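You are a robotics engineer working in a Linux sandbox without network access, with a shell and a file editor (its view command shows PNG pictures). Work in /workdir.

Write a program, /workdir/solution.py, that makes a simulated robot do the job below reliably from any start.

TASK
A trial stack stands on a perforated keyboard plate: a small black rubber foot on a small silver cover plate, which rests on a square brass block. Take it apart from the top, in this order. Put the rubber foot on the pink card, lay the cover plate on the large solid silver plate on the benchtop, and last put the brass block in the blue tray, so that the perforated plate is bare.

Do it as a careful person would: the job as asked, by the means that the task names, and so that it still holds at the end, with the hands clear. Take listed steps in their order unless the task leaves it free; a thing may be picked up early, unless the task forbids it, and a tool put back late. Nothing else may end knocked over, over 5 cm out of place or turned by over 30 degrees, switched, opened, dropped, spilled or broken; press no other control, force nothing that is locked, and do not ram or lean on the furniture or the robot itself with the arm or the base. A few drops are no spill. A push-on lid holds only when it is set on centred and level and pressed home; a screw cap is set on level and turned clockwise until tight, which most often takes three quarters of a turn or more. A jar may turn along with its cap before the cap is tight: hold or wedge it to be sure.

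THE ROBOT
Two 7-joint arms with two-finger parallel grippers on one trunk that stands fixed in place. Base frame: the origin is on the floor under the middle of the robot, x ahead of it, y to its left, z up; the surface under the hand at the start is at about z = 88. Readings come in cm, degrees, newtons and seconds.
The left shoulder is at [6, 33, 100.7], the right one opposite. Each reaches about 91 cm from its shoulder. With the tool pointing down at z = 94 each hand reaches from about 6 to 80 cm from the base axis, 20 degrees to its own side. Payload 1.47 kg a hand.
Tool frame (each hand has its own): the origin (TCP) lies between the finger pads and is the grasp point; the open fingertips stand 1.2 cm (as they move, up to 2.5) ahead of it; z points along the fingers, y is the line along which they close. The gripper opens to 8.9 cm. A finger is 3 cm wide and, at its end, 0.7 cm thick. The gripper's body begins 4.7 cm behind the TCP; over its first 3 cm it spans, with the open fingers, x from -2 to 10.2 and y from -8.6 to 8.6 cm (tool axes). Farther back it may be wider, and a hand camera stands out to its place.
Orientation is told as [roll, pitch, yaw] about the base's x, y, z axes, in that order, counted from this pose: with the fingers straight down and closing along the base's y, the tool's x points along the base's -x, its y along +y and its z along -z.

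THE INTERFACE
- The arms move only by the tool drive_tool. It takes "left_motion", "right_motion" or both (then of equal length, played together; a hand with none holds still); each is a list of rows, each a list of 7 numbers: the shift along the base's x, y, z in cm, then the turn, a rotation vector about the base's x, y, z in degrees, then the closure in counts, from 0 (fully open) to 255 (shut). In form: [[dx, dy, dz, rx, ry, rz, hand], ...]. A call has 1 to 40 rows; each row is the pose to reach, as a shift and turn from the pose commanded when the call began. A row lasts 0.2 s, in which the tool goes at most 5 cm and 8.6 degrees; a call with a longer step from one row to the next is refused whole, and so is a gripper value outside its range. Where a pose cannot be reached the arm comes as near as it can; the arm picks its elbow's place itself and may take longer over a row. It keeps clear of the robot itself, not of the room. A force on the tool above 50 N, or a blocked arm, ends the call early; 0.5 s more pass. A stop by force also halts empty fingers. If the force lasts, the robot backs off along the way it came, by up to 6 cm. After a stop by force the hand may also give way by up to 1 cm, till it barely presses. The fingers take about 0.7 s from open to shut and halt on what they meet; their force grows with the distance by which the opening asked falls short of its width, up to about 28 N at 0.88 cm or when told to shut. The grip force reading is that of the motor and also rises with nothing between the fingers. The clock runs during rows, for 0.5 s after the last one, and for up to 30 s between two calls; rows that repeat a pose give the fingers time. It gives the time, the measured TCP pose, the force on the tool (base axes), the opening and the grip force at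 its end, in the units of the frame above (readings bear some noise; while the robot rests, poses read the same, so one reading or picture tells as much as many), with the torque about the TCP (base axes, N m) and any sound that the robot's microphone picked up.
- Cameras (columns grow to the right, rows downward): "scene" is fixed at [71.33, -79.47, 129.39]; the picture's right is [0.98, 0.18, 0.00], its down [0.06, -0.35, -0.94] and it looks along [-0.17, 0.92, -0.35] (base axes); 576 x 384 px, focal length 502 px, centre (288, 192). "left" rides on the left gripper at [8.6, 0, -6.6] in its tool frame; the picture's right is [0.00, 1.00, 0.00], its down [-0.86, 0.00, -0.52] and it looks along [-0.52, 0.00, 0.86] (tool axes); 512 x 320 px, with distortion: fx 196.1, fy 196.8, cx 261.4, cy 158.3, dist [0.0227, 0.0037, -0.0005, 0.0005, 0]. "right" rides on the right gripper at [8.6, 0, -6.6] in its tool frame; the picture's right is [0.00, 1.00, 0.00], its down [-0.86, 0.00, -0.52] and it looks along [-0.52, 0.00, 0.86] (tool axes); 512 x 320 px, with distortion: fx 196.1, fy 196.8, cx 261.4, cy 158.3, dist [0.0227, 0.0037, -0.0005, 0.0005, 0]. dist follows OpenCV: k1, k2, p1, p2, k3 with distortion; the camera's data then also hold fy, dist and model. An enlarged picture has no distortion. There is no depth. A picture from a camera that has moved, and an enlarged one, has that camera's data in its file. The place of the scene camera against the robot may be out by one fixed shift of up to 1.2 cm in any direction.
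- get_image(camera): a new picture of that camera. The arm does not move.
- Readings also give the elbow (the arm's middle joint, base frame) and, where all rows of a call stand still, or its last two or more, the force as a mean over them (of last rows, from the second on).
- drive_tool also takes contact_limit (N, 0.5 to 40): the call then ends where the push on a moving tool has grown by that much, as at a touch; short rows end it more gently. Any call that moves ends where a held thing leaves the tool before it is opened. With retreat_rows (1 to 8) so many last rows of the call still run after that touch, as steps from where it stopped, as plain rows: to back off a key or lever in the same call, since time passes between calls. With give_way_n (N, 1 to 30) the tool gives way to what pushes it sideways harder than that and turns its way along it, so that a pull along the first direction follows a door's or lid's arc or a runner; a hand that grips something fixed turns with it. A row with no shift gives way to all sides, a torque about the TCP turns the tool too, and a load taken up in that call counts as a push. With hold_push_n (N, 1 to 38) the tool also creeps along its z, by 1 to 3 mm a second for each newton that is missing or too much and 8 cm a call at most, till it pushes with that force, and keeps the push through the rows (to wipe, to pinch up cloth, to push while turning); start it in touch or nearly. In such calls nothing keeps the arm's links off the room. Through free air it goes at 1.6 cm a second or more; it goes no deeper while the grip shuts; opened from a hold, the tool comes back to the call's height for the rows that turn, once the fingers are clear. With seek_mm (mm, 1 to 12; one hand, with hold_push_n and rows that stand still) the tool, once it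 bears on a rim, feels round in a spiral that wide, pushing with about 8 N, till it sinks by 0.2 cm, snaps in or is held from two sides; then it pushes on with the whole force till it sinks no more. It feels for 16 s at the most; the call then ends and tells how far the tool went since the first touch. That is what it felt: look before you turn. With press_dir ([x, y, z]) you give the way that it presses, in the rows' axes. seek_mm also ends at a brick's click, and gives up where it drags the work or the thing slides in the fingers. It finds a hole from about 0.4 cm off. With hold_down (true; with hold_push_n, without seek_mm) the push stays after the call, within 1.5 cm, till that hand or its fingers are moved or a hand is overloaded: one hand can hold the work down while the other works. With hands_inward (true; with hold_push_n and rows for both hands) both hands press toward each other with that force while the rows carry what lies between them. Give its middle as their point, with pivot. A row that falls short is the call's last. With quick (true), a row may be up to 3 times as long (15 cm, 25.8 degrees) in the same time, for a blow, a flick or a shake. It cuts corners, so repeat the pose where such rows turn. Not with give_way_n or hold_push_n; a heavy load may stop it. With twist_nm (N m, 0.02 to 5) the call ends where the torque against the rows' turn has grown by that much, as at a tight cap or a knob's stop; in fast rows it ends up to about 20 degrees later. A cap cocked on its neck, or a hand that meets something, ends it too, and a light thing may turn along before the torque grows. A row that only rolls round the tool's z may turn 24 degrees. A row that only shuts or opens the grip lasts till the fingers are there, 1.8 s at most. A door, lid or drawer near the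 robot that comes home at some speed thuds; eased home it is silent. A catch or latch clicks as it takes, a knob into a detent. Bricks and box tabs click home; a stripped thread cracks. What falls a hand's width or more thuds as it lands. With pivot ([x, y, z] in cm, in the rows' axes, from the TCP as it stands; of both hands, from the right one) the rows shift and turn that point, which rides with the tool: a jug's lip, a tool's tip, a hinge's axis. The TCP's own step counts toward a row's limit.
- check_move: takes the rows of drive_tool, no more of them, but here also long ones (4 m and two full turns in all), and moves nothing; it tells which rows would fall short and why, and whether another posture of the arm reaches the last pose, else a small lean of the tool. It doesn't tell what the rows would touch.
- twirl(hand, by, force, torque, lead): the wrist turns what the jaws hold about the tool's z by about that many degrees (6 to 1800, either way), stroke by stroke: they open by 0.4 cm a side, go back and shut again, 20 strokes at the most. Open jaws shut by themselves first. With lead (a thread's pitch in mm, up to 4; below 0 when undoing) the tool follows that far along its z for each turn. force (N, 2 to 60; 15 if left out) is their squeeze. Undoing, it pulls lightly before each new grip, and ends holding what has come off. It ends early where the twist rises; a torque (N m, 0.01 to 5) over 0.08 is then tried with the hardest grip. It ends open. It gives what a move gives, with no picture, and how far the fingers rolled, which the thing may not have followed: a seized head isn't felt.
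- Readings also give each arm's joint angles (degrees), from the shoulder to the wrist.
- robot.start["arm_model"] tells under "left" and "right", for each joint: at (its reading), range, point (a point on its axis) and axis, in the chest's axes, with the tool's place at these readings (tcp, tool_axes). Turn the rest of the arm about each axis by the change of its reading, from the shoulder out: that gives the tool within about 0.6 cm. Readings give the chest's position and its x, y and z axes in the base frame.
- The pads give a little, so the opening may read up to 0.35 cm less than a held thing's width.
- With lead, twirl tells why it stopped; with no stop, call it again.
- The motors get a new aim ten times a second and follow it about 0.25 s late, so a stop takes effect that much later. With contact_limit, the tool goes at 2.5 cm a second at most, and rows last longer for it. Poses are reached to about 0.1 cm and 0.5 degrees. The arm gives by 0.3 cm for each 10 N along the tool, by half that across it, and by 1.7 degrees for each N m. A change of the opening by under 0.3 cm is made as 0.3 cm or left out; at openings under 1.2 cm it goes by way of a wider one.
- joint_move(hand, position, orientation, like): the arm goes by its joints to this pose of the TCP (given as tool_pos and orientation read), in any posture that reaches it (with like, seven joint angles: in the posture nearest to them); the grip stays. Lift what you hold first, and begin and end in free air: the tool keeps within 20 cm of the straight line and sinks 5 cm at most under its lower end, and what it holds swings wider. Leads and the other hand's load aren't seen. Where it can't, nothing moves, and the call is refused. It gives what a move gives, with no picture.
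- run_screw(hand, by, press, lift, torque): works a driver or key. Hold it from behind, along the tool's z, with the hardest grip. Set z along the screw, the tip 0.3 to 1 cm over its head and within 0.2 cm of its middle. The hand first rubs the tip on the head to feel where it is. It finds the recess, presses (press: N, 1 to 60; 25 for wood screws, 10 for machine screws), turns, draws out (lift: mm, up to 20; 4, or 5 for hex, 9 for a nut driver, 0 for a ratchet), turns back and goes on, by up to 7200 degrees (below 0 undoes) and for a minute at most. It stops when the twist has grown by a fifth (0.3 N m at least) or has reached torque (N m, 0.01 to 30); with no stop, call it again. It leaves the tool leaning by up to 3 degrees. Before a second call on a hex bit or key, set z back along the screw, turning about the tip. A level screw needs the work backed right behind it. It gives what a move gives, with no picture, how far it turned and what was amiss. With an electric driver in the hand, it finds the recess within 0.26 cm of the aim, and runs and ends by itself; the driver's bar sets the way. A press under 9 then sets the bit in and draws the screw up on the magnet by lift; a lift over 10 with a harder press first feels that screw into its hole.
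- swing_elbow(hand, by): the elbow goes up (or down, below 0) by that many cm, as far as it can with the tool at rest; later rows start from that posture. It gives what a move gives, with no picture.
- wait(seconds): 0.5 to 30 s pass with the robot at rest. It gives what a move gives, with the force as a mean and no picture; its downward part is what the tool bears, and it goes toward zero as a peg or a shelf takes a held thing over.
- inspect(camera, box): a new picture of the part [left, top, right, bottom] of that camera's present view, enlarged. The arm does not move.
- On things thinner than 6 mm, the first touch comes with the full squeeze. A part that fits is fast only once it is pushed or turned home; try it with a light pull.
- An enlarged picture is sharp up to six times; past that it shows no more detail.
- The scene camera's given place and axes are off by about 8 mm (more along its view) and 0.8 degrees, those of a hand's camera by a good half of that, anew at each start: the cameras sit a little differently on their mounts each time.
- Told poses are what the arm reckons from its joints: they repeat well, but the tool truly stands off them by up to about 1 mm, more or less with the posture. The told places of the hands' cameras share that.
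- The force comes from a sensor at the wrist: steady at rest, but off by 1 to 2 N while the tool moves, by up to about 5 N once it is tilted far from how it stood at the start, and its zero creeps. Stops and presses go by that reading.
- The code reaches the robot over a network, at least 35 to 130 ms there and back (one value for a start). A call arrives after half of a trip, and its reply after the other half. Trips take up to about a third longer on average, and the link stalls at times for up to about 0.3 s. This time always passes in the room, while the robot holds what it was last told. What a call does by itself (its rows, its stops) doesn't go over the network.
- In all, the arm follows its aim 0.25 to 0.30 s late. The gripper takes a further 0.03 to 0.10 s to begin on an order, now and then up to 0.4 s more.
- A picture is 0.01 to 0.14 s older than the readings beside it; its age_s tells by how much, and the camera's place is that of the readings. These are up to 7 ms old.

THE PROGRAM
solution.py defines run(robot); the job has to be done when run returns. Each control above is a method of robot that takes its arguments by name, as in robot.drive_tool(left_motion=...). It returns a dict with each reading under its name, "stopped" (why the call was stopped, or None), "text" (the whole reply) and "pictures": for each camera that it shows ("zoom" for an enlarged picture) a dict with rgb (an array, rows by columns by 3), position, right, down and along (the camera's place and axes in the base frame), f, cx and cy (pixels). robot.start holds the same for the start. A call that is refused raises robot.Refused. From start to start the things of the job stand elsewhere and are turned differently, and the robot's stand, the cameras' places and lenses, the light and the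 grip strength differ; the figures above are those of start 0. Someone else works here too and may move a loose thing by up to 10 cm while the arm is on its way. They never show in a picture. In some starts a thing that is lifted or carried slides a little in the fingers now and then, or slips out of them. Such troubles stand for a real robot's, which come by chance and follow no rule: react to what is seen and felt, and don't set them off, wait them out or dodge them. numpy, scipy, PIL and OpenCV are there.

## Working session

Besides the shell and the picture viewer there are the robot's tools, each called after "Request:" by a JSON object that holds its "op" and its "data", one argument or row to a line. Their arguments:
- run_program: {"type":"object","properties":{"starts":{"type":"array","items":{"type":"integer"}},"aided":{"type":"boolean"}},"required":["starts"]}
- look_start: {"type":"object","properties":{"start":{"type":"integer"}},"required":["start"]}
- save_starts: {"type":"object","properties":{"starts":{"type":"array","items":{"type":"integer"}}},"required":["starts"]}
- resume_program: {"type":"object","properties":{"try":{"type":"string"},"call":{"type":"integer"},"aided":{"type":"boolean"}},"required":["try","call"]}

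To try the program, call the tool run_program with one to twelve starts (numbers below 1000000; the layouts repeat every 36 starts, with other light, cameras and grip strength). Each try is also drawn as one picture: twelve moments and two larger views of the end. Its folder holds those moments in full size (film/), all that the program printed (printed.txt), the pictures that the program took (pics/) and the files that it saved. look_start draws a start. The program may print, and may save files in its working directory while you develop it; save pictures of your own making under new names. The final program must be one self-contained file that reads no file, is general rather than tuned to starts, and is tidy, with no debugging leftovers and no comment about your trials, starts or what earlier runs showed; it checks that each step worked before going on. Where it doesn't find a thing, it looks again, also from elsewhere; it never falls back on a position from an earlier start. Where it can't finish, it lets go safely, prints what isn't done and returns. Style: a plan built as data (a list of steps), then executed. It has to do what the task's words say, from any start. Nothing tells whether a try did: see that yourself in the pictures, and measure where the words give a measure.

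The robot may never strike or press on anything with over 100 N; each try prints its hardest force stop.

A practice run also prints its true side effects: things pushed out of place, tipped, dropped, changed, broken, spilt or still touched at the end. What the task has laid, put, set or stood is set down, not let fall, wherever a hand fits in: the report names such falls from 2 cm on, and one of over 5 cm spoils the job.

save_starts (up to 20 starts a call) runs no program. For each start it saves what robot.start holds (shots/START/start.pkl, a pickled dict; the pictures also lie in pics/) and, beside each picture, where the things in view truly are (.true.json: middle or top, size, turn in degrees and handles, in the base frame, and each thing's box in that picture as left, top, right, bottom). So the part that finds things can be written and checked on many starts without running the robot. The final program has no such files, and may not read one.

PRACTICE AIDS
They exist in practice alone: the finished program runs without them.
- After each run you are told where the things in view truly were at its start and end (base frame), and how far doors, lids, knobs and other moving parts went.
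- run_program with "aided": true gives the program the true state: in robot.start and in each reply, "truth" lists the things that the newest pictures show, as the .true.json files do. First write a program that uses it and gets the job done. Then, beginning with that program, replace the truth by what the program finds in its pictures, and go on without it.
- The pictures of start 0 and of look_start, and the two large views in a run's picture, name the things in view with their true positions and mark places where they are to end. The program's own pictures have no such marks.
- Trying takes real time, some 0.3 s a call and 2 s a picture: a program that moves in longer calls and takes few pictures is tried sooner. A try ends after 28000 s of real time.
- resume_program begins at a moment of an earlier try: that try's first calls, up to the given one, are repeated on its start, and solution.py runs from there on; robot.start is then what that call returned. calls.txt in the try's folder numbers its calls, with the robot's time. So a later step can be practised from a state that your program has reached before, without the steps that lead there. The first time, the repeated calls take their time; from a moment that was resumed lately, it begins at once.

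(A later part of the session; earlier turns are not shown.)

Request:
{"op": "run_program", "data": {
  "starts": [0,2,4,5,7,13,22,23],
  "aided": true
}}

```text
start 0: the program ran to its end; ended at 224 s after 140 calls; force stops 0; side effects: none; picture: runs/025_start0/film.png
truly, at the start (base frame, cm): rubber foot middle [71.5, 9.4, 90.4], turned -90.0 degrees; index card middle [53.5, 13.0, 88.0], turned -90.0 degrees; arrow key cover plate middle [71.5, 9.3, 89.9], turned -90.0 degrees; short base plate middle [80.7, -8.6, 88.1], turned -91.0 degrees; brass case foot middle [71.5, 9.2, 89.0], turned -90.0 degrees; finished parts tray top [47.7, -11.4, 88.3], turned -143.0 degrees; finished parts tray middle [47.7, -11.4, 89.0], turned -143.0 degrees; red test key middle [65.0, -33.6, 91.5], slid to -0.0 (shut 0.0, open 0.4); yellow test key middle [65.0, -36.0, 91.5], slid to -0.0 (shut 0.0, open 0.4); divider strip middle [75.0, 24.3, 88.1], turned -91.0 degrees; key tester middle [68.0, -38.0, 89.4], turned -90.0 degrees; number-pad switch plate middle [80.0, 9.4, 88.1], turned -89.0 degrees
truly, at the end (base frame, cm): rubber foot middle [53.7, 12.9, 88.4], turned -85.0 degrees; index card middle [53.5, 13.0, 88.0], turned -90.0 degrees; arrow key cover plate middle [79.3, -7.7, 88.4], turned -26.0 degrees; short base plate middle [80.7, -8.6, 88.1], turned -91.0 degrees; brass case foot middle [51.4, -10.1, 89.1], turned -153.0 degrees; finished parts tray top [47.9, -11.5, 88.3], turned -145.0 degrees; yellow test key middle [65.0, -36.0, 91.5], slid to -0.0 (shut 0.0, open 0.4); red test key middle [65.0, -33.6, 91.5], slid to -0.0 (shut 0.0, open 0.4); key tester middle [68.0, -38.0, 89.4], turned -90.0 degrees
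truly, parts that move: red test key slides from 0 (shut) to 4 (open) mm: -0 at the start, -0 to -0 on the way, -0 at the end; yellow test key slides from 0 (shut) to 4 (open) mm: -0 at the start, -0 to -0 on the way, -0 at the end; blue test key slides from 0 (shut) to 4 (open) mm: -0 at the start, -0 to -0 on the way, -0 at the end; green test key slides from 0 (shut) to 4 (open) mm: -0 at the start, -0 to -0 on the way, -0 at the end; key tester switch turns from 9 (shut) to -9 (open) degrees: 9 at the start, 9 to 9 on the way, 9 at the end
dropped rubber foot ([69.0, 9.7, 90.4], 0)
dropped cover plate ([74.9, 1.8, 89.2], 7)
dropped brass block ([51.4, -10.1, 89.1], 0)
Done: rubber foot to the pink card.
Done: cover plate to the solid plate.
Done: brass block to the blue tray.
grasps 5 short 0 lost 0 slid 0 turns 0 blocked 0 elbow 107.3 none 0

start 2: the program ran to its end; ended at 251 s after 156 calls; force stops 0; side effects: none; picture: runs/025_start2/film.png
truly, at the start (base frame, cm): rubber foot middle [76.5, 14.4, 90.4], turned -90.0 degrees; index card middle [58.5, 18.0, 88.0], turned -90.0 degrees; arrow key cover plate middle [76.5, 14.3, 89.9], turned -90.0 degrees; short base plate middle [85.7, -3.6, 88.1], turned -91.0 degrees; brass case foot middle [76.5, 14.2, 89.0], turned -90.0 degrees; finished parts tray top [49.8, -3.5, 88.3], turned -18.0 degrees; finished parts tray middle [49.8, -3.5, 89.0], turned -18.0 degrees; red test key middle [70.0, -28.6, 91.5], slid to -0.0 (shut 0.0, open 0.4)
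truly, at the end (base frame, cm): rubber foot middle [58.6, 18.0, 88.4], turned -166.0 degrees; index card middle [58.5, 18.0, 88.0], turned -90.0 degrees; arrow key cover plate middle [82.7, -2.0, 88.4], turned -10.0 degrees; short base plate middle [85.7, -3.6, 88.1], turned -91.0 degrees; brass case foot middle [49.8, -3.6, 89.1], turned -90.0 degrees; finished parts tray top [49.8, -3.5, 88.3], turned -18.0 degrees
truly, parts that move: red test key slides from 0 (shut) to 4 (open) mm: -0 at the start, -0 to -0 on the way, -0 at the end; blue test key slides from 0 (shut) to 4 (open) mm: -0 at the start, -0 to -0 on the way, -0 at the end; green test key slides from 0 (shut) to 4 (open) mm: -0 at the start, -0 to -0 on the way, -0 at the end; yellow test key slides from 0 (shut) to 4 (open) mm: -0 at the start, -0 to -0 on the way, -0 at the end; key tester switch turns from 9 (shut) to -9 (open) degrees: 9 at the start, 9 to 9 on the way, 9 at the end
dropped rubber foot ([68.5, 17.7, 88.4], 0)
dropped cover plate ([79.4, 6.1, 89.2], 7)
dropped brass block ([55.6, 0.3, 90.7], 0)
Done: rubber foot to the pink card.
Done: cover plate to the solid plate.
Done: brass block to the blue tray.
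grasps 6 short 0 lost 0 slid 0 turns 0 blocked 0 elbow 106.28 none 0

start 4: the program ran to its end; ended at 268 s after 157 calls; force stops 0; side effects: none; picture: runs/025_start4/film.png
truly, at the start (base frame, cm): rubber foot middle [71.5, 4.4, 90.4], turned -90.0 degrees; index card middle [53.5, 8.0, 88.0], turned -90.0 degrees; arrow key cover plate middle [71.5, 4.3, 89.9], turned -90.0 degrees; short base plate middle [80.7, -13.6, 88.1], turned -91.0 degrees; brass case foot middle [71.5, 4.2, 89.0], turned -90.0 degrees; finished parts tray top [56.8, -6.0, 88.3], turned 163.0 degrees; finished parts tray middle [56.8, -6.0, 89.0], turned 163.0 degrees
truly, at the end (base frame, cm): rubber foot middle [53.6, 7.7, 88.4], turned -89.0 degrees; index card middle [53.5, 8.0, 88.0], turned -90.0 degrees; arrow key cover plate middle [80.7, -13.6, 88.4], turned -154.0 degrees; short base plate middle [80.7, -13.6, 88.1], turned -91.0 degrees; brass case foot middle [55.2, -9.4, 89.1], turned -106.0 degrees; finished parts tray top [55.3, -9.3, 88.3], turned 151.0 degrees; blue test key middle [65.0, -45.8, 91.5], slid to -0.0 (shut 0.0, open 0.4); green test key middle [65.0, -43.4, 91.5], slid to -0.0 (shut 0.0, open 0.4); yellow test key middle [65.0, -41.0, 91.5], slid to -0.0 (shut 0.0, open 0.4); red test key middle [65.0, -38.6, 91.5], slid to -0.0 (shut 0.0, open 0.4); red-stem key switch middle [64.7, -56.5, 89.2], turned -66.0 degrees; brown-stem key switch middle [64.7, -59.8, 89.2], turned -96.0 degrees; blue-stem key switch middle [64.6, -64.0, 89.2], turned -71.0 degrees; switch tray middle [66.5, -60.0, 88.9], turned -88.0 degrees; key tester middle [68.0, -43.0, 89.4], turned -90.0 degrees; key tester switch middle [69.8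, -47.4, 90.8], turned to 9.0 degrees (shut 9.0, open -9.0)
truly, parts that move: blue test key slides from 0 (shut) to 4 (open) mm: -0 at the start, -0 to -0 on the way, -0 at the end; green test key slides from 0 (shut) to 4 (open) mm: -0 at the start, -0 to -0 on the way, -0 at the end; yellow test key slides from 0 (shut) to 4 (open) mm: -0 at the start, -0 to -0 on the way, -0 at the end; red test key slides from 0 (shut) to 4 (open) mm: -0 at the start, -0 to -0 on the way, -0 at the end; key tester switch turns from 9 (shut) to -9 (open) degrees: 9 at the start, 9 to 9 on the way, 9 at the end
dropped rubber foot ([68.7, 4.8, 90.4], 0)
dropped cover plate ([76.6, -5.5, 88.4], 0)
dropped brass block ([62.5, -1.4, 88.7], 0)
Done: rubber foot to the pink card.
Done: cover plate to the solid plate.
Done: brass block to the blue tray.
grasps 6 short 0 lost 0 slid 0 turns 0 blocked 0 elbow 112.59 none 0

start 5: the program ran to its end; ended at 315 s after 214 calls; force stops 0; side effects: brass block tipped; picture: runs/025_start5/film.png
truly, at the start (base frame, cm): rubber foot middle [71.5, -0.6, 90.4], turned -90.0 degrees; index card middle [53.5, 3.0, 88.0], turned -90.0 degrees; arrow key cover plate middle [71.5, -0.7, 89.9], turned -90.0 degrees; short base plate middle [80.7, -18.6, 88.1], turned -91.0 degrees; brass case foot middle [71.5, -0.8, 89.0], turned -90.0 degrees; finished parts tray top [51.0, -36.6, 88.3], turned -14.0 degrees; finished parts tray middle [51.0, -36.6, 89.0], turned -14.0 degrees
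truly, at the end (base frame, cm): rubber foot middle [53.7, 2.9, 88.4], turned 71.0 degrees; index card middle [53.6, 3.0, 88.0], turned -90.0 degrees; arrow key cover plate middle [80.8, -18.4, 88.4], turned -151.0 degrees; short base plate middle [80.7, -18.6, 88.1], turned -91.0 degrees; brass case foot middle [54.4, -29.3, 90.0], turned -164.0 degrees; finished parts tray top [51.0, -36.6, 88.3], turned -14.0 degrees; finished parts tray middle [51.0, -36.6, 89.0], turned -14.0 degrees; blue test key middle [65.0, -50.8, 91.5], slid to -0.0 (shut 0.0, open 0.4); green test key middle [65.0, -48.4, 91.5], slid to -0.0 (shut 0.0, open 0.4); yellow test key middle [65.0, -46.0, 91.5], slid to -0.0 (shut 0.0, open 0.4); red test key middle [65.0, -43.6, 91.5], slid to -0.0 (shut 0.0, open 0.4); red-stem key switch middle [64.7, -61.5, 89.2], turned -66.0 degrees; key tester middle [68.0, -48.0, 89.4], turned -90.0 degrees; brown-stem key switch middle [64.7, -64.8, 89.2], turned -96.0 degrees; key tester switch middle [69.8, -52.4, 90.8], turned to 9.0 degrees (shut 9.0, open -9.0); blue-stem key switch middle [64.6, -69.0, 89.2], turned -71.0 degrees
truly, parts that move: yellow test key slides from 0 (shut) to 4 (open) mm: -0 at the start, -0 to -0 on the way, -0 at the end; green test key slides from 0 (shut) to 4 (open) mm: -0 at the start, -0 to -0 on the way, -0 at the end; red test key slides from 0 (shut) to 4 (open) mm: -0 at the start, -0 to -0 on the way, -0 at the end; blue test key slides from 0 (shut) to 4 (open) mm: -0 at the start, -0 to -0 on the way, -0 at the end; key tester switch turns from 9 (shut) to -9 (open) degrees: 9 at the start, 9 to 9 on the way, 9 at the end
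dropped rubber foot ([65.6, 0.3, 88.4], 180)
dropped cover plate ([74.8, -6.3, 89.2], 12)
dropped brass block ([54.4, -29.3, 90.0], 90)
Stopped: the brass block was not found.
Done: rubber foot to the pink card.
Done: cover plate to the solid plate.
Not done: brass block to the blue tray.
grasps 6 short 0 lost 0 slid 0 turns 1 blocked 0 elbow 104.2 none 7

start 7: the program ran to its end; ended at 301 s after 188 calls; force stops 0; side effects: none; picture: runs/025_start7/film.png
truly, at the start (base frame, cm): rubber foot middle [66.5, 4.4, 90.4], turned -90.0 degrees; index card middle [48.5, 8.0, 88.0], turned -90.0 degrees; arrow key cover plate middle [66.5, 4.3, 89.9], turned -90.0 degrees; short base plate middle [75.7, -13.6, 88.1], turned -91.0 degrees; brass case foot middle [66.5, 4.2, 89.0], turned -90.0 degrees; finished parts tray top [43.2, -8.7, 88.3], turned 165.0 degrees; finished parts tray middle [43.2, -8.7, 89.0], turned 165.0 degrees; red test key middle [60.0, -38.6, 91.5], slid to -0.0 (shut 0.0, open 0.4); yellow test key middle [60.0, -41.0, 91.5], slid to -0.0 (shut 0.0, open 0.4); green test key middle [60.0, -43.4, 91.5], slid to -0.0 (shut 0.0, open 0.4)
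truly, at the end (base frame, cm): rubber foot middle [48.6, 7.9, 88.4], turned -86.0 degrees; index card middle [48.5, 8.0, 88.0], turned -90.0 degrees; arrow key cover plate middle [75.7, -13.7, 88.4], turned -158.0 degrees; short base plate middle [75.7, -13.6, 88.1], turned -91.0 degrees; brass case foot middle [43.2, -8.6, 89.1], turned -89.0 degrees; finished parts tray top [43.2, -8.7, 88.3], turned 165.0 degrees; blue test key middle [60.0, -45.8, 91.5], slid to -0.0 (shut 0.0, open 0.4); green test key middle [60.0, -43.4, 91.5], slid to -0.0 (shut 0.0, open 0.4); yellow test key middle [60.0, -41.0, 91.5], slid to -0.0 (shut 0.0, open 0.4); red test key middle [60.0, -38.6, 91.5], slid to -0.0 (shut 0.0, open 0.4); red-stem key switch middle [59.7, -56.5, 89.2], turned -66.0 degrees; brown-stem key switch middle [59.7, -59.8, 89.2], turned -96.0 degrees; blue-stem key switch middle [59.6, -64.0, 89.2], turned -71.0 degrees; key tester switch middle [64.8, -47.4, 90.8], turned to 9.0 degrees (shut 9.0, open -9.0); key tester middle [63.0, -43.0, 89.4], turned -90.0 degrees; switch tray middle [61.5, -60.0, 88.9], turned -88.0 degrees
truly, parts that move: red test key slides from 0 (shut) to 4 (open) mm: -0 at the start, -0 to -0 on the way, -0 at the end; yellow test key slides from 0 (shut) to 4 (open) mm: -0 at the start, -0 to -0 on the way, -0 at the end; green test key slides from 0 (shut) to 4 (open) mm: -0 at the start, -0 to -0 on the way, -0 at the end; blue test key slides from 0 (shut) to 4 (open) mm: -0 at the start, -0 to -0 on the way, -0 at the end; key tester switch turns from 9 (shut) to -9 (open) degrees: 9 at the start, 9 to 9 on the way, 9 at the end
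dropped rubber foot ([65.0, 4.7, 90.3], 12)
dropped cover plate ([71.1, -3.8, 88.4], 0)
dropped brass block ([47.9, -5.9, 90.7], 0)
Done: rubber foot to the pink card.
Done: cover plate to the solid plate.
Done: brass block to the blue tray.
grasps 7 short 0 lost 1 slid 0 turns 0 blocked 0 elbow 113.2 none 5

start 13: the program ran to its end; ended at 311 s after 191 calls; force stops 0; side effects: none; picture: runs/025_start13/film.png
truly, at the start (base frame, cm): rubber foot middle [61.5, 14.4, 90.4], turned -90.0 degrees; index card middle [43.5, 18.0, 88.0], turned -90.0 degrees; arrow key cover plate middle [61.5, 14.3, 89.9], turned -90.0 degrees; short base plate middle [70.7, -3.6, 88.1], turned -91.0 degrees; brass case foot middle [61.5, 14.2, 89.0], turned -90.0 degrees; finished parts tray top [30.5, 13.1, 88.3], turned -146.0 degrees; finished parts tray middle [30.5, 13.1, 89.0], turned -146.0 degrees; red test key middle [55.0, -28.6, 91.5], slid to -0.0 (shut 0.0, open 0.4); yellow test key middle [55.0, -31.0, 91.5], slid to -0.0 (shut 0.0, open 0.4); green test key middle [55.0, -33.4, 91.5], slid to -0.0 (shut 0.0, open 0.4); blue test key middle [55.0, -35.8, 91.5], slid to -0.0 (shut 0.0, open 0.4); key tester middle [58.0, -33.0, 89.4], turned -90.0 degrees; number-pad switch plate middle [70.0, 14.4, 88.1], turned -89.0 degrees; divider strip middle [65.0, 29.3, 88.1], turned -91.0 degrees
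truly, at the end (base frame, cm): rubber foot middle [43.7, 17.9, 88.4], turned 62.0 degrees; index card middle [43.5, 18.0, 88.0], turned -90.0 degrees; arrow key cover plate middle [70.1, -3.7, 88.4], turned -32.0 degrees; short base plate middle [70.7, -3.6, 88.1], turned -91.0 degrees; brass case foot middle [33.6, 13.6, 89.1], turned -55.0 degrees; finished parts tray top [30.8, 13.2, 88.3], turned -148.0 degrees; keycap middle [53.0, -62.8, 91.1], turned -90.0 degrees; brown-stem key switch middle [54.7, -49.8, 89.2], turned -96.0 degrees; blue-stem key switch middle [54.6, -54.0, 89.2], turned -71.0 degrees; red-stem key switch middle [54.7, -46.5, 89.2], turned -66.0 degrees; blue test key middle [55.0, -35.8, 91.5], slid to -0.0 (shut 0.0, open 0.4); keycap middle [53.0, -66.0, 91.1], turned -90.0 degrees; switch tray middle [56.5, -50.0, 88.9], turned -88.0 degrees; green test key middle [55.0, -33.4, 91.5], slid to -0.0 (shut 0.0, open 0.4); keycap display block middle [53.0, -66.0, 89.3], turned -90.0 degrees; keycap middle [53.0, -69.2, 91.1], turned -90.0 degrees
truly, parts that move: red test key slides from 0 (shut) to 4 (open) mm: -0 at the start, -0 to -0 on the way, -0 at the end; yellow test key slides from 0 (shut) to 4 (open) mm: -0 at the start, -0 to -0 on the way, -0 at the end; green test key slides from 0 (shut) to 4 (open) mm: -0 at the start, -0 to -0 on the way, -0 at the end; blue test key slides from 0 (shut) to 4 (open) mm: -0 at the start, -0 to -0 on the way, -0 at the end; key tester switch turns from 9 (shut) to -9 (open) degrees: 9 at the start, 9 to 9 on the way, 9 at the end
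dropped rubber foot ([55.4, 14.5, 88.4], 180)
dropped cover plate ([64.7, 8.4, 89.2], 6)
dropped brass block ([33.6, 13.6, 89.1], 0)
Done: rubber foot to the pink card.
Done: cover plate to the solid plate.
Done: brass block to the blue tray.
grasps 7 short 1 lost 1 slid 0 turns 1 blocked 0 elbow 112.48 none 1

start 22: the program ran to its end; ended at 342 s after 210 calls; force stops 0; side effects: none; picture: runs/025_start22/film.png
truly, at the start (base frame, cm): rubber foot middle [66.5, 9.4, 90.4], turned -90.0 degrees; index card middle [48.5, 13.0, 88.0], turned -90.0 degrees; arrow key cover plate middle [66.5, 9.3, 89.9], turned -90.0 degrees; short base plate middle [75.7, -8.5, 88.1], turned -91.0 degrees; brass case foot middle [66.5, 9.3, 89.0], turned -90.0 degrees; finished parts tray top [47.7, -8.3, 88.3], turned 81.0 degrees; finished parts tray middle [47.7, -8.3, 89.0], turned 81.0 degrees; red test key middle [60.0, -33.6, 91.5], slid to -0.0 (shut 0.0, open 0.4); yellow test key middle [60.0, -36.0, 91.5], slid to -0.0 (shut 0.0, open 0.4); green test key middle [60.0, -38.4, 91.5], slid to -0.0 (shut 0.0, open 0.4)
truly, at the end (base frame, cm): rubber foot middle [48.5, 12.9, 88.4], turned -33.0 degrees; index card middle [48.4, 13.0, 88.0], turned -90.0 degrees; arrow key cover plate middle [75.7, -8.3, 88.4], turned -153.0 degrees; short base plate middle [75.7, -8.5, 88.1], turned -91.0 degrees; brass case foot middle [47.8, -8.4, 89.1], turned -95.0 degrees; finished parts tray top [47.7, -8.4, 88.3], turned 81.0 degrees; blue test key middle [60.0, -40.8, 91.5], slid to -0.0 (shut 0.0, open 0.4); red-stem key switch middle [59.7, -51.5, 89.2], turned -66.0 degrees; brown-stem key switch middle [59.7, -54.7, 89.2], turned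 -96.0 degrees; green test key middle [60.0, -38.4, 91.5], slid to -0.0 (shut 0.0, open 0.4); blue-stem key switch middle [59.6, -59.0, 89.2], turned -71.0 degrees; yellow test key middle [60.0, -36.0, 91.5], slid to -0.0 (shut 0.0, open 0.4); keycap middle [58.0, -67.8, 91.1], turned -90.0 degrees; switch tray middle [61.5, -55.0, 88.9], turned -88.0 degrees; red test key middle [60.0, -33.6, 91.5], slid to -0.0 (shut 0.0, open 0.4); brown-stem key switch middle [63.4, -55.0, 89.2], turned -66.0 degrees
truly, parts that move: red test key slides from 0 (shut) to 4 (open) mm: -0 at the start, -0 to -0 on the way, -0 at the end; yellow test key slides from 0 (shut) to 4 (open) mm: -0 at the start, -0 to -0 on the way, -0 at the end; green test key slides from 0 (shut) to 4 (open) mm: -0 at the start, -0 to -0 on the way, -0 at the end; blue test key slides from 0 (shut) to 4 (open) mm: -0 at the start, -0 to -0 on the way, -0 at the end; key tester switch turns from 9 (shut) to -9 (open) degrees: 9 at the start, 9 to 9 on the way, 9 at the end
dropped rubber foot ([60.2, 11.0, 88.4], 180)
dropped cover plate ([67.6, 6.4, 89.2], 10)
dropped brass block ([52.6, -4.1, 90.7], 0)
Done: rubber foot to the pink card.
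Done: cover plate to the solid plate.
Done: brass block to the blue tray.
grasps 8 short 1 lost 1 slid 0 turns 1 blocked 0 elbow 112.99 none 2

start 23: the program ran to its end; ended at 240 s after 144 calls; force stops 0; side effects: brass block tipped; picture: runs/025_start23/film.png
truly, at the start (base frame, cm): rubber foot middle [61.5, -0.6, 90.4], turned -90.0 degrees; index card middle [43.5, 3.0, 88.0], turned -90.0 degrees; arrow key cover plate middle [61.5, -0.7, 89.9], turned -90.0 degrees; short base plate middle [70.7, -18.6, 88.1], turned -91.0 degrees; brass case foot middle [61.5, -0.8, 89.0], turned -90.0 degrees; finished parts tray top [35.8, -12.4, 88.3], turned -6.0 degrees; finished parts tray middle [35.8, -12.4, 89.0], turned -6.0 degrees; divider strip middle [65.0, 14.3, 88.1], turned -91.0 degrees; red test key middle [55.0, -43.6, 91.5], slid to -0.0 (shut 0.0, open 0.4); yellow test key middle [55.0, -46.0, 91.5], slid to -0.0 (shut 0.0, open 0.4); five-light frame plate middle [66.4, 34.0, 88.2], turned -91.0 degrees; number-pad switch plate middle [70.0, -0.6, 88.1], turned -89.0 degrees; green test key middle [55.0, -48.4, 91.5], slid to -0.0 (shut 0.0, open 0.4); blue test key middle [55.0, -50.8, 91.5], slid to -0.0 (shut 0.0, open 0.4)
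truly, at the end (base frame, cm): rubber foot middle [43.7, 3.0, 88.4], turned -85.0 degrees; index card middle [43.5, 3.0, 88.0], turned -90.0 degrees; arrow key cover plate middle [70.8, -18.4, 88.4], turned -90.0 degrees; short base plate middle [70.7, -18.6, 88.1], turned -91.0 degrees; brass case foot middle [34.1, -8.9, 89.1], turned -88.0 degrees; finished parts tray top [33.2, -12.0, 88.3], turned 1.0 degrees; blue test key middle [55.0, -50.8, 91.5], slid to -0.0 (shut 0.0, open 0.4); green test key middle [55.0, -48.4, 91.5], slid to -0.0 (shut 0.0, open 0.4); yellow test key middle [55.0, -46.0, 91.5], slid to -0.0 (shut 0.0, open 0.4); red test key middle [55.0, -43.6, 91.5], slid to -0.0 (shut 0.0, open 0.4); red-stem key switch middle [54.7, -61.5, 89.2], turned -66.0 degrees; key tester middle [58.0, -48.0, 89.4], turned -90.0 degrees; key tester switch middle [59.8, -52.4, 90.8], turned to 9.0 degrees (shut 9.0, open -9.0); brown-stem key switch middle [54.7, -64.8, 89.2], turned -96.0 degrees; red-stem key switch middle [58.4, -61.2, 89.2], turned -91.0 degrees; switch tray middle [56.5, -65.0, 88.9], turned -88.0 degrees
truly, parts that move: red test key slides from 0 (shut) to 4 (open) mm: -0 at the start, -0 to -0 on the way, -0 at the end; yellow test key slides from 0 (shut) to 4 (open) mm: -0 at the start, -0 to -0 on the way, -0 at the end; green test key slides from 0 (shut) to 4 (open) mm: -0 at the start, -0 to -0 on the way, -0 at the end; blue test key slides from 0 (shut) to 4 (open) mm: -0 at the start, -0 to -0 on the way, -0 at the end; key tester switch turns from 9 (shut) to -9 (open) degrees: 9 at the start, 9 to 9 on the way, 9 at the end
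dropped rubber foot ([53.3, -1.5, 88.4], 0)
dropped cover plate ([67.1, -11.2, 88.4], 0)
dropped brass block ([34.1, -8.9, 89.1], 180)
Done: rubber foot to the pink card.
Done: cover plate to the solid plate.
Done: brass block to the blue tray.
grasps 5 short 0 lost 0 slid 0 turns 0 blocked 0 elbow 113.2 none 1
```

```bash
cd /workdir && ls && cat build.sh && wc -l parts/* && cat parts/1_things.py parts/2_plan.py parts/3_seeing.py
```

```text
__pycache__
aided1.py
build.sh
clean.py
dev
kin.py
lib0.py
mont.py
parts
parts_bak1
parts_bak2
pics
reach.py
rect.py
runs
shots
solution.py
start0
tab.py
v
#!/bin/sh
cd /workdir; cat parts/[1-6]_*.py > clean.py
if [ "$1" = clean ]; then cp clean.py solution.py; else cat clean.py dev/hooks.py "$@" > solution.py; fi
python3 -m py_compile solution.py
  117 parts/1_things.py
   42 parts/2_plan.py
  263 parts/3_seeing.py
  161 parts/4_arm.py
  144 parts/5_grasp.py
  309 parts/6_job.py
 1036 total
"""Take the trial stack apart from the top and put each of its pieces in its place.

The hand cameras are first calibrated on the grain of the bench. Each thing is then found by
fitting its known outline and colour to pictures from several places. Every step of PLAN is
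repeated until a fresh look shows the piece at rest where it belongs.

Lengths are in cm, angles in degrees, forces in newtons, all in the base frame.
"""
import itertools
from dataclasses import dataclass

import cv2
import numpy as np
from scipy import fft
from scipy.ndimage import gaussian_filter1d, maximum_filter1d
from scipy.optimize import least_squares
from scipy.spatial.transform import Rotation

UP = np.array([0.0, 0.0, 1.0])
HANDS = ("left", "right")


class Trouble(Exception):
    """The job cannot go on."""


# ---------------------------------------------------------------- the things

class Shape:
    """A flat thing: the outline of its top face, its openings, thickness and colour.

    colour     (red, blue, tolerance): log ratios to green, counted from the bench's own colour
    symmetry   the turn after which it looks the same
    tops       heights over the bench at which its top face is looked for
    certainty  the least quality (0 to 2) of a fit that counts as the thing
    wall       for a container, the thickness of its wall
    """

    RASTER = 20

    def __init__(self, name, outline, thickness, colour, symmetry, tops, certainty, openings=(), wall=0):
        self.name, self.thickness, self.colour = name, thickness, colour
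        self.symmetry, self.tops, self.certainty, self.wall = symmetry, tops, certainty, wall
        self.outline = np.array(outline, float)
        self.radius = np.linalg.norm(self.outline, axis=1).max()
        rims = [self.outline] + [np.array(o, float)[::-1] for o in openings]
        points, normals = [], []
        for rim in rims:
            for a, b in zip(rim, np.roll(rim, -1, axis=0)):
                length = np.linalg.norm(b - a)
                count = max(1, round(length / 0.35))
                points += [[*(a + (b - a) * (i + 0.5) / count), 0] for i in range(count)]
                normals += [[(b - a)[1] / length, (a - b)[0] / length, 0]] * count
        self.points, self.normals = np.array(points), np.array(normals)
        self.middle = int((self.radius + 4) * self.RASTER)
        solid = np.zeros((2 * self.middle + 1,) * 2, np.uint8)
        cv2.fillPoly(solid, [np.int32(np.round(r * self.RASTER + self.middle)) for r in rims], 1)
        inward, outward = (cv2.distanceTransform(m, cv2.DIST_L2, 5) for m in (solid, 1 - solid))
        self.depths = (inward - outward) / self.RASTER

    def depth(self, points):
        """How far points, given in the shape's own axes, lie inside it (negative outside)."""
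        index = np.clip(np.round(points[..., :2] * self.RASTER).astype(int) + self.middle, 0, 2 * self.middle)
        return self.depths[index[..., 1], index[..., 0]]


def box(x0, x1, y0, y1):
    return [(x0, y0), (x1, y0), (x1, y1), (x0, y1)]


def disc(radius, step=15):
    return [(radius * np.cos(a), radius * np.sin(a)) for a in np.radians(range(0, 360, step))]


PINK, BLUE, BRASS = (0.02, 0.15, 0.08), (-0.38, 0.42, 0.25), (0.08, -0.52, 0.33)
SILVER, BLACK = (-0.14, 0.09, 0.085), None

FOOT = Shape("rubber foot", disc(0.98), 0.8, BLACK, symmetry=0, tops=(0.9, 2.6), certainty=1.3)
FOOT_FLANK = 0.58       # the height of its conical side, under the domed top
COVER = Shape(
    "cover plate",
    [(-3.68, -6.77), (2.7, -6.77), (3.4, -6.48), (3.72, -5.8), (3.64, 5.75), (3.35, 6.48), (2.65, 6.77),
     (0.65, 6.77), (0.65, 6.2), (-1.27, 6.2), (-1.27, 6.77), (-3.0, 6.77), (-3.48, 6.55), (-3.68, 6.05)],
    0.3, SILVER, symmetry=360, tops=(0.4, 1.2, 2.0), certainty=1.0,
    openings=[box(-3.22, 2.62, -0.07, 5.77),
              [(-3.18, -5.75), (2.65, -5.75), (2.65, -3.73), (0.75, -3.7), (0.72, -1.85), (-1.26, -1.85),
               (-1.33, -3.73), (-3.18, -3.73)]])
BLOCK = Shape("brass block", box(-2, 2, -2, 2), 1.4, BRASS, symmetry=90, tops=(1.6, 2.6), certainty=1.3)
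CARD = Shape("pink card", box(-3.8, 3.8, -6.35, 6.35), 0.0, PINK, symmetry=180, tops=(0.0,), certainty=1.3)
PLATE = Shape(
    "solid plate",
    [(-11.65, -8.25), (11.7, -8.4), (11.7, -3.25), (10.9, -3.25), (10.9, -1.4), (10.35, -1.4), (10.35, 0.55),
     (9.45, 0.55), (9.4, 5.2), (7.5, 5.2), (7.5, 7.6), (7.0, 8.2), (-9.6, 8.3), (-11.55, 6.4)],
    0.3, SILVER, symmetry=360, tops=(0.3,), certainty=1.15)
TRAY = Shape("blue tray", box(-6.5, 6.5, -5.5, 5.5), 2.0, BLUE, symmetry=180, tops=(2.0,), certainty=1.25, wall=0.5)


@dataclass
class Pose:
    """A place and the axes there. For a thing, the place is the middle of its top face."""
    place: np.ndarray
    axes: np.ndarray

    def to_world(self, points):
        return points @ self.axes.T + self.place

    def to_own(self, points):
        return (points - self.place) @ self.axes

    def raised(self, height):
        return Pose(self.place + height * UP, self.axes)


def turn(vector):
    return Rotation.from_rotvec(vector, degrees=True).as_matrix()


# ---------------------------------------------------------------- the plan

@dataclass(frozen=True)
class Grip:
    """A way to hold a thing, in the thing's own axes."""
    spots: tuple            # points of the top face that may come between the pads, best first
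    headings: tuple         # directions that the flat of the fingers may take
    width: float            # of the thing between the pads
    gaps: tuple             # the range of finger gaps that shows a good hold
    openings: tuple         # to come down with, best first
    level: float            # at which the pads bear, under the top face
    depth: float            # of the fingertips under the top face
    closed: float = 0.0     # the opening asked for while holding
    penalty: float = 0.0    # for a grip that is only a second choice


@dataclass(frozen=True)
class Step:
    thing: Shape
    goal: Shape
    grips: tuple
    headroom: float         # the least height over the bench at which the load is carried
    watched: bool = False   # for a long thing, whose end would catch if it swung between the pads
    tumbles: bool = False   # for a small thing, which may land the wrong way up if it slips


FOOT_BY_SIDES = Grip(spots=((0, 0),), headings=tuple(range(0, 360, 15)),
                     width=1.95, gaps=(1.72, 2.4), openings=(3.0, 2.5), level=0.65, depth=0.9, closed=1.6)
COVER_BY_EDGES = Grip(spots=((0, -0.8),), headings=(90, 270),
                      width=7.36, gaps=(6.8, 7.9), openings=(8.88,), level=0.15, depth=1.15)
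COVER_BY_END_BAR = Grip(spots=((0.3, -6.26),), headings=(0, 180),
                        width=1.0, gaps=(0.6, 1.5), openings=(2.2,), level=0.15, depth=0.75, penalty=25)
BLOCK_BY_SIDES = Grip(spots=((0, 0), (1.2, 0), (-1.2, 0), (0, 1.2), (0, -1.2)), headings=(0, 90, 180, 270),
                      width=4.0, gaps=(3.5, 4.7), openings=(5.8, 4.8), level=0.85, depth=1.55)

PLAN = [
    Step(FOOT, CARD, (FOOT_BY_SIDES,), headroom=0.9, tumbles=True),
    Step(COVER, PLATE, (COVER_BY_EDGES, COVER_BY_END_BAR), headroom=2.8, watched=True),
    Step(BLOCK, TRAY, (BLOCK_BY_SIDES,), headroom=3.5),
]


# ---------------------------------------------------------------- seeing

def log_colours(rgb):
    """Per pixel: the log ratios of red and of blue to green, and the log brightness."""
    red, green, blue = np.moveaxis(np.log(cv2.GaussianBlur(np.float32(rgb), (0, 0), 0.7) + 6), -1, 0)
    return np.dstack([red - green, blue - green, (red + green + blue) / 3])


def tint(colours, blur):
    """How far the hue of colours, counted from the bench's own, is from that of the bare wood."""
    return np.linalg.norm(cv2.blur(colours, (blur, blur))[..., :2], axis=-1)


def camera_pose(picture, mount):
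    """The told pose of a hand camera, corrected by the shift and turn of its mount."""
    axes = np.column_stack([picture["right"], picture["down"], picture["along"]])
    return Pose(picture["position"] + axes @ mount[:3], axes @ turn(mount[3:6]))


def pixel_rays(picture, pixels):
    lens = np.array([[picture["f"], 0, picture["cx"]], [0, picture["fy"], picture["cy"]], [0, 0, 1]])
    flat = cv2.undistortPoints(np.float64(pixels).reshape(-1, 1, 2), lens, np.float64(picture["dist"]))
    return np.column_stack([flat.reshape(-1, 2), np.ones(len(flat))])


def calibrate(shots, bench):
    """Match the wood's grain between the (hand, picture) shots.

    Gives each hand camera's mount error, the wood's colour in each, and the height of the bench.
    """
    wood = {hand: np.median([np.median(log_colours(p["rgb"])[:200], axis=(0, 1)) for h, p in shots if h == hand], axis=0)
            for hand in HANDS}
    sift = cv2.SIFT_create(1500, contrastThreshold=0.01, enable_precise_upscale=True)
    features = []
    for hand, picture in shots:
        woody = np.uint8(tint(log_colours(picture["rgb"]) - wood[hand], 7) < 0.08)
        keys, codes = sift.detectAndCompute(cv2.cvtColor(picture["rgb"], cv2.COLOR_RGB2GRAY), woody)
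        if len(keys) > 1:
            features.append(((hand, picture), pixel_rays(picture, [k.pt for k in keys]), codes))

    def mounts(x):
        return dict(zip(HANDS, (x[:6], x[6:12])))

    def on_bench(shot, rays, x):
        camera = camera_pose(shot[1], mounts(x)[shot[0]])
        rays = rays @ camera.axes.T
        return (camera.place + rays * (x[12] - camera.place[2]) / rays[:, 2:])[:, :2]

    def mismatch(x):
        return np.concatenate([(on_bench(one, a, x) - on_bench(two, b, x)).ravel() for one, a, two, b in pairs])

    guess, pairs = np.r_[np.zeros(12), bench], []
    for (one, rays1, codes1), (two, rays2, codes2) in itertools.combinations(features, 2):
        matches = [m for m, rival in cv2.BFMatcher().knnMatch(codes1, codes2, k=2) if m.distance < 0.8 * rival.distance]
        a, b = rays1[[m.queryIdx for m in matches]], rays2[[m.trainIdx for m in matches]]
        near = np.linalg.norm(on_bench(one, a, guess) - on_bench(two, b, guess), axis=1) < 4
        pairs.append((one, a[near], two, b[near]))
    if sum(len(pair[1]) for pair in pairs) < 80:
        raise Trouble("the hand cameras show too little of the bench to be calibrated")
    for scale in (0.5, 0.06):
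        guess = least_squares(mismatch, guess, loss="cauchy", f_scale=scale).x
    return mounts(guess), wood, guess[12]


class View:
    """A calibrated picture. The solids in hidden (sets of corner points) block part of it."""

    def __init__(self, picture, mount, wood, hidden):
        self.picture = picture
        self.camera = camera_pose(picture, mount)
        self.colours = np.float32(log_colours(picture["rgb"]) - wood)
        self.clear = np.zeros(self.colours.shape[:2], np.float32)
        self.clear[3:-32, 3:-3] = 1
        for corners in hidden:
            cv2.fillConvexPoly(self.clear, cv2.convexHull(np.int32(self.pixels(corners))), 0)
        self.clear = cv2.erode(self.clear, np.ones((7, 7)))

    def pixels(self, points):
        lens, local = self.picture, self.camera.to_own(points)
        flat = np.clip(local[..., :2] / np.maximum(local[..., 2:], 0.5), -3, 3)
        square = (flat ** 2).sum(-1, keepdims=True)
        flat = flat * (1 + lens["dist"][0] * square + lens["dist"][1] * square ** 2)
        return np.float32(flat * [lens["f"], lens["fy"]] + [lens["cx"], lens["cy"]])

    def sample(self, points):
        """The colours at a two-dimensional array of points, and which of them can be seen."""
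        pixels = self.pixels(points)
        return (cv2.remap(self.colours, pixels, None, cv2.INTER_CUBIC, borderMode=cv2.BORDER_REPLICATE),
                cv2.remap(self.clear, pixels, None, cv2.INTER_NEAREST))

    def sharpness(self, points):
        """A weight that favours near and square-on views."""
        ray = self.camera.place - points
        return ray[..., 2] / np.linalg.norm(ray, axis=-1) ** 3


def likeness(shape, colours):
    """How much each colour is the shape's own, from 0 to 1."""
    if shape.colour is BLACK:
        off = np.maximum((colours[..., 2] + 1.3) / 0.75, np.linalg.norm(colours[..., :2] - SILVER[:2], axis=-1) / 0.3)
    else:
        off = np.linalg.norm(colours[..., :2] - shape.colour[:2], axis=-1) / shape.colour[2]
    return np.float32(np.clip(2 - 1.5 * off, 0, 1))


CONTRAST = np.float32([2, 2, 1])


def evidence(views, shape, grid, pitch):
    """Maps over a level grid: the shape's colour (-1 to 1), edge direction (doubled angle), edge strength."""
    maps, weights = np.zeros(grid.shape[:2] + (4,), np.float32), np.full(grid.shape[:2], 1e-9, np.float32)
    for view in views:
        colours, seen = view.sample(grid)
        gx, gy = (cv2.Sobel(colours, -1, *d, scale=1 / (8 * pitch)) * CONTRAST for d in ((1, 0), (0, 1)))
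        xx, yy, xy = (cv2.GaussianBlur(m.sum(-1), (0, 0), 1) for m in (gx * gx, gy * gy, gx * gy))
        energy = xx + yy + 0.03
        weight = np.float32(seen * view.sharpness(grid))
        layers = [2 * likeness(shape, colours) - 1, (xx - yy) / energy, 2 * xy / energy, (xx + yy) / energy]
        maps += np.dstack(layers) * weight[..., None]
        weights += weight
    return cv2.GaussianBlur(maps / weights[..., None], (0, 0), 1)[::2, ::2]


def template(shape, yaw, pitch):
    """Weights that, laid over the evidence maps, score the shape at that yaw from 0 to about 1."""
    half = int((shape.radius + 1.5) / pitch)
    line = np.arange(-half, half + 1) * pitch
    depth = shape.depth(np.dstack(np.meshgrid(line, line)) @ turn(yaw * UP)[:2, :2])
    gy, gx = np.gradient(depth)
    doubled = 2 * np.arctan2(gy, gx)
    rim, inside, around = (m / m.sum() for m in (np.exp(-(depth / pitch) ** 2), depth > 0.2, np.abs(depth + 0.9) < 0.5))
    plain = (depth > 0.5) / (depth > 0.5).sum()
    if shape is COVER:
        layers = [0.15 * inside, rim * np.cos(doubled), rim * np.sin(doubled), -0.3 * plain]
    else:
        layers = [0.3 * (inside - around), 0.4 * rim * np.cos(doubled), 0.4 * rim * np.sin(doubled), 0 * plain]
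    return np.float32(np.dstack(layers))


def candidates(views, shape, bench, centre, reach, tops=None):
    """The three likeliest level poses of a shape within reach of a centre, as (score, pose), best first."""
    tops = tops or shape.tops
    pitch = 0.2 if shape in (FOOT, COVER) else 0.35
    half = int((reach + shape.radius + 2) / pitch)
    line = np.arange(-2 * half, 2 * half + 1) * pitch / 2
    x, y = np.meshgrid(centre[0] + line, centre[1] + line)
    size = (fft.next_fast_len(2 * half + 1, True),) * 2
    spectra = np.array([fft.rfft2(evidence(views, shape, np.dstack([x, y, 0 * x + bench + top]), pitch / 2), size, (0, 1))
                        for top in tops])
    x, y = x[::2, ::2], y[::2, ::2]
    best, yaws = np.full((len(tops), *x.shape), -1.0), np.zeros((len(tops), *x.shape))
    for yaw in np.arange(0, max(shape.symmetry, 1), np.degrees(2 * pitch / shape.radius)):
        weights = template(shape, yaw, pitch)
        scores = fft.irfft2((spectra * fft.rfft2(weights, size, (0, 1)).conj()).sum(-1), size)
        scores = np.roll(scores, len(weights) // 2, (1, 2))[:, :len(x), :len(x)]
        yaws[scores > best] = yaw
        best = np.maximum(best, scores)
    best[:, np.hypot(x - centre[0], y - centre[1]) > reach] = -1
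    found = []
    for _ in range(3):
        level, row, column = index = np.unravel_index(best.argmax(), best.shape)
        place = np.array([x[row, column], y[row, column], bench + tops[level]])
        found.append((best[index], Pose(place, turn(yaws[index] * UP))))
        best[:, np.hypot(x - place[0], y - place[1]) < 1.5] = -1
    return found


def silhouette(view, shape, pose, span):
    """Look across the predicted silhouette for the true one.

    Gives, for the outline points in sight: the points (own axes), the camera's place, the
    normal of the plane through the camera and the edge found, and whether that edge is distinct.
    """
    own, normals = shape.points.copy(), shape.normals @ pose.axes.T
    facing = ((view.camera.place - pose.to_world(own)) * normals).sum(1) > 0
    if shape.colour is not SILVER:
        own[facing, 2] = -shape.thickness
    points, tangents = pose.to_world(own), np.cross(pose.axes[:, 2], normals)
    steps = np.arange(-span - 0.12, span + 0.13, 0.03)
    lines = points[:, None] + steps[:, None] * normals[:, None]
    samples = [view.sample(lines + along * tangents[:, None]) for along in (-0.1, 0, 0.1)]
    colours, seen = np.mean([s[0] for s in samples], axis=0), samples[1][1].min(1) > 0
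    slope = gaussian_filter1d(colours, 1.0, axis=1, order=1) / 0.03
    if shape.colour is BLACK:
        strength = slope[..., 2]
    elif shape.colour is SILVER:
        strength = np.linalg.norm(slope * CONTRAST, axis=-1)
    else:
        strength = -2 * slope[..., :2] @ shape.colour[:2] / np.linalg.norm(shape.colour[:2])
    pick = (np.sqrt(np.maximum(strength, 0)) * np.exp(-0.5 * (steps / (1.5 * span)) ** 2))[:, 4:-4].argmax(1) + 4
    planes = np.cross(points + steps[pick, None] * normals - view.camera.place, tangents)
    planes /= np.linalg.norm(planes, axis=1, keepdims=True)
    distinct = strength[np.arange(len(pick)), pick] > (0.5 if shape.colour in (BLACK, BRASS) else 0.2)
    return own[seen], np.tile(view.camera.place, (seen.sum(), 1)), planes[seen], distinct[seen]


def refine(views, shape, start, tops):
    """Fit a pose to the silhouettes. Gives the pose and the share of the outline that it explains.

    The unknowns are a shift, a turn, and a margin by which blur and shade swell the silhouette.
    """
    fixed, tilt = 1e6, 0.5 if shape is COVER else 1e6
    stiffness = np.array([0.01, 0.01, 0.01 if len(tops) > 1 else fixed, tilt, tilt, 0.01 if shape.symmetry else fixed, 1])
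    x, pose = np.zeros(7), start
    for span in (0.7, 0.7, 0.45, 0.3, 0.3):
        edges = [silhouette(view, shape, pose, span) for view in views]
        own, eyes, planes, distinct = map(np.concatenate, zip(*edges))
        for _ in range(4):
            points = pose.to_world(own)
            misses = ((points - eyes) * planes).sum(1) + x[6]
            slopes = np.column_stack([planes, np.cross(points - pose.place, planes), np.ones(len(own))])
            weighted = slopes.T * (distinct / (1 + (4 * misses / span) ** 2))
            x -= np.linalg.solve(weighted @ slopes + np.diag(stiffness), weighted @ misses + stiffness * x)
            pose = Pose(start.place + x[:3], turn(np.degrees(x[3:6])) @ start.axes)
    hits = distinct & (np.abs(misses) < 0.12)
    return pose, hits.sum() / max(len(hits), 0.4 * len(shape.points))


def find(views, shape, bench, centre, reach, tops=None):
    """The best pose of a shape within reach of a centre, or None where nothing fits well enough."""
    best, least = None, shape.certainty
    for score, start in candidates(views, shape, bench, centre, reach, tops):
        pose, explained = refine(views, shape, start, tops or shape.tops)
        if score + explained > least and -0.7 < pose.place[2] - bench - shape.thickness < 3:
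            best, least = pose, score + explained
    return best


def bare_spots(views, poses, centre, room, pitch=0.2):
    """The points of the bench around a centre that have nothing but wood within room, nearest first."""
    line = np.arange(-20, 20, pitch)
    grid = centre + np.dstack(np.meshgrid(line, line, [0]))
    bare, shown = surface_heights(grid, poses, centre[2]) < centre[2] + 0.1, False
    for view in views:
        colours, seen = view.sample(grid)
        bare &= (tint(colours, 3) < 0.11) | (seen == 0)
        shown |= seen > 0
    spots = grid[cv2.distanceTransform(np.uint8(bare & shown), cv2.DIST_L2, 5) * pitch > room]
    return spots[np.linalg.norm(spots - centre, axis=1).argsort()]


def foot_taper(zoom, mount, top):
    """By how much the foot's radius grows from its lower to its upper rim, in an enlarged slanting view.

    The foot is a cone, widest at its base: the result is negative where it stands the right way up.
    None where the picture shows no such cone.
    """
    camera, centre = camera_pose(zoom, mount), np.array([zoom["cx"], zoom["cy"]])
    x, y, distance = camera.to_own(top - FOOT.thickness / 2 * UP)
    spokes = np.array(disc(1, 4))[:, None] * np.arange(0.4, 1.7, 0.01)[:, None]
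    spokes = np.float32(centre + zoom["f"] / distance * (spokes + [x, y]))
    red = cv2.GaussianBlur(np.float32(zoom["rgb"][..., 0]), (0, 0), 1.5)
    levels = np.log(cv2.remap(red, spokes, None, cv2.INTER_LINEAR, borderMode=cv2.BORDER_REPLICATE) + 30)
    edge = spokes[np.arange(len(spokes)), gaussian_filter1d(levels, 1.5, axis=1, order=1).argmax(1)]
    rays = np.column_stack([(edge - centre) / zoom["f"], np.ones(len(edge))]) @ camera.axes.T
    shares = np.linspace(0, 1, 21)[:, None]
    heights = top[2] - FOOT.thickness + shares * FOOT_FLANK
    points = camera.place[:2] + rays[:, :2] * ((heights - camera.place[2]) / rays[:, 2])[..., None]
    fit = least_squares(lambda x: (np.linalg.norm(points - x[:2], axis=-1) - x[2] - shares * x[3]).min(0),
                        [*top[:2], FOOT.radius, 0], loss="cauchy", f_scale=0.02)
    return fit.x[3] if (np.abs(fit.fun) < 0.04).mean() > 0.8 else None
```

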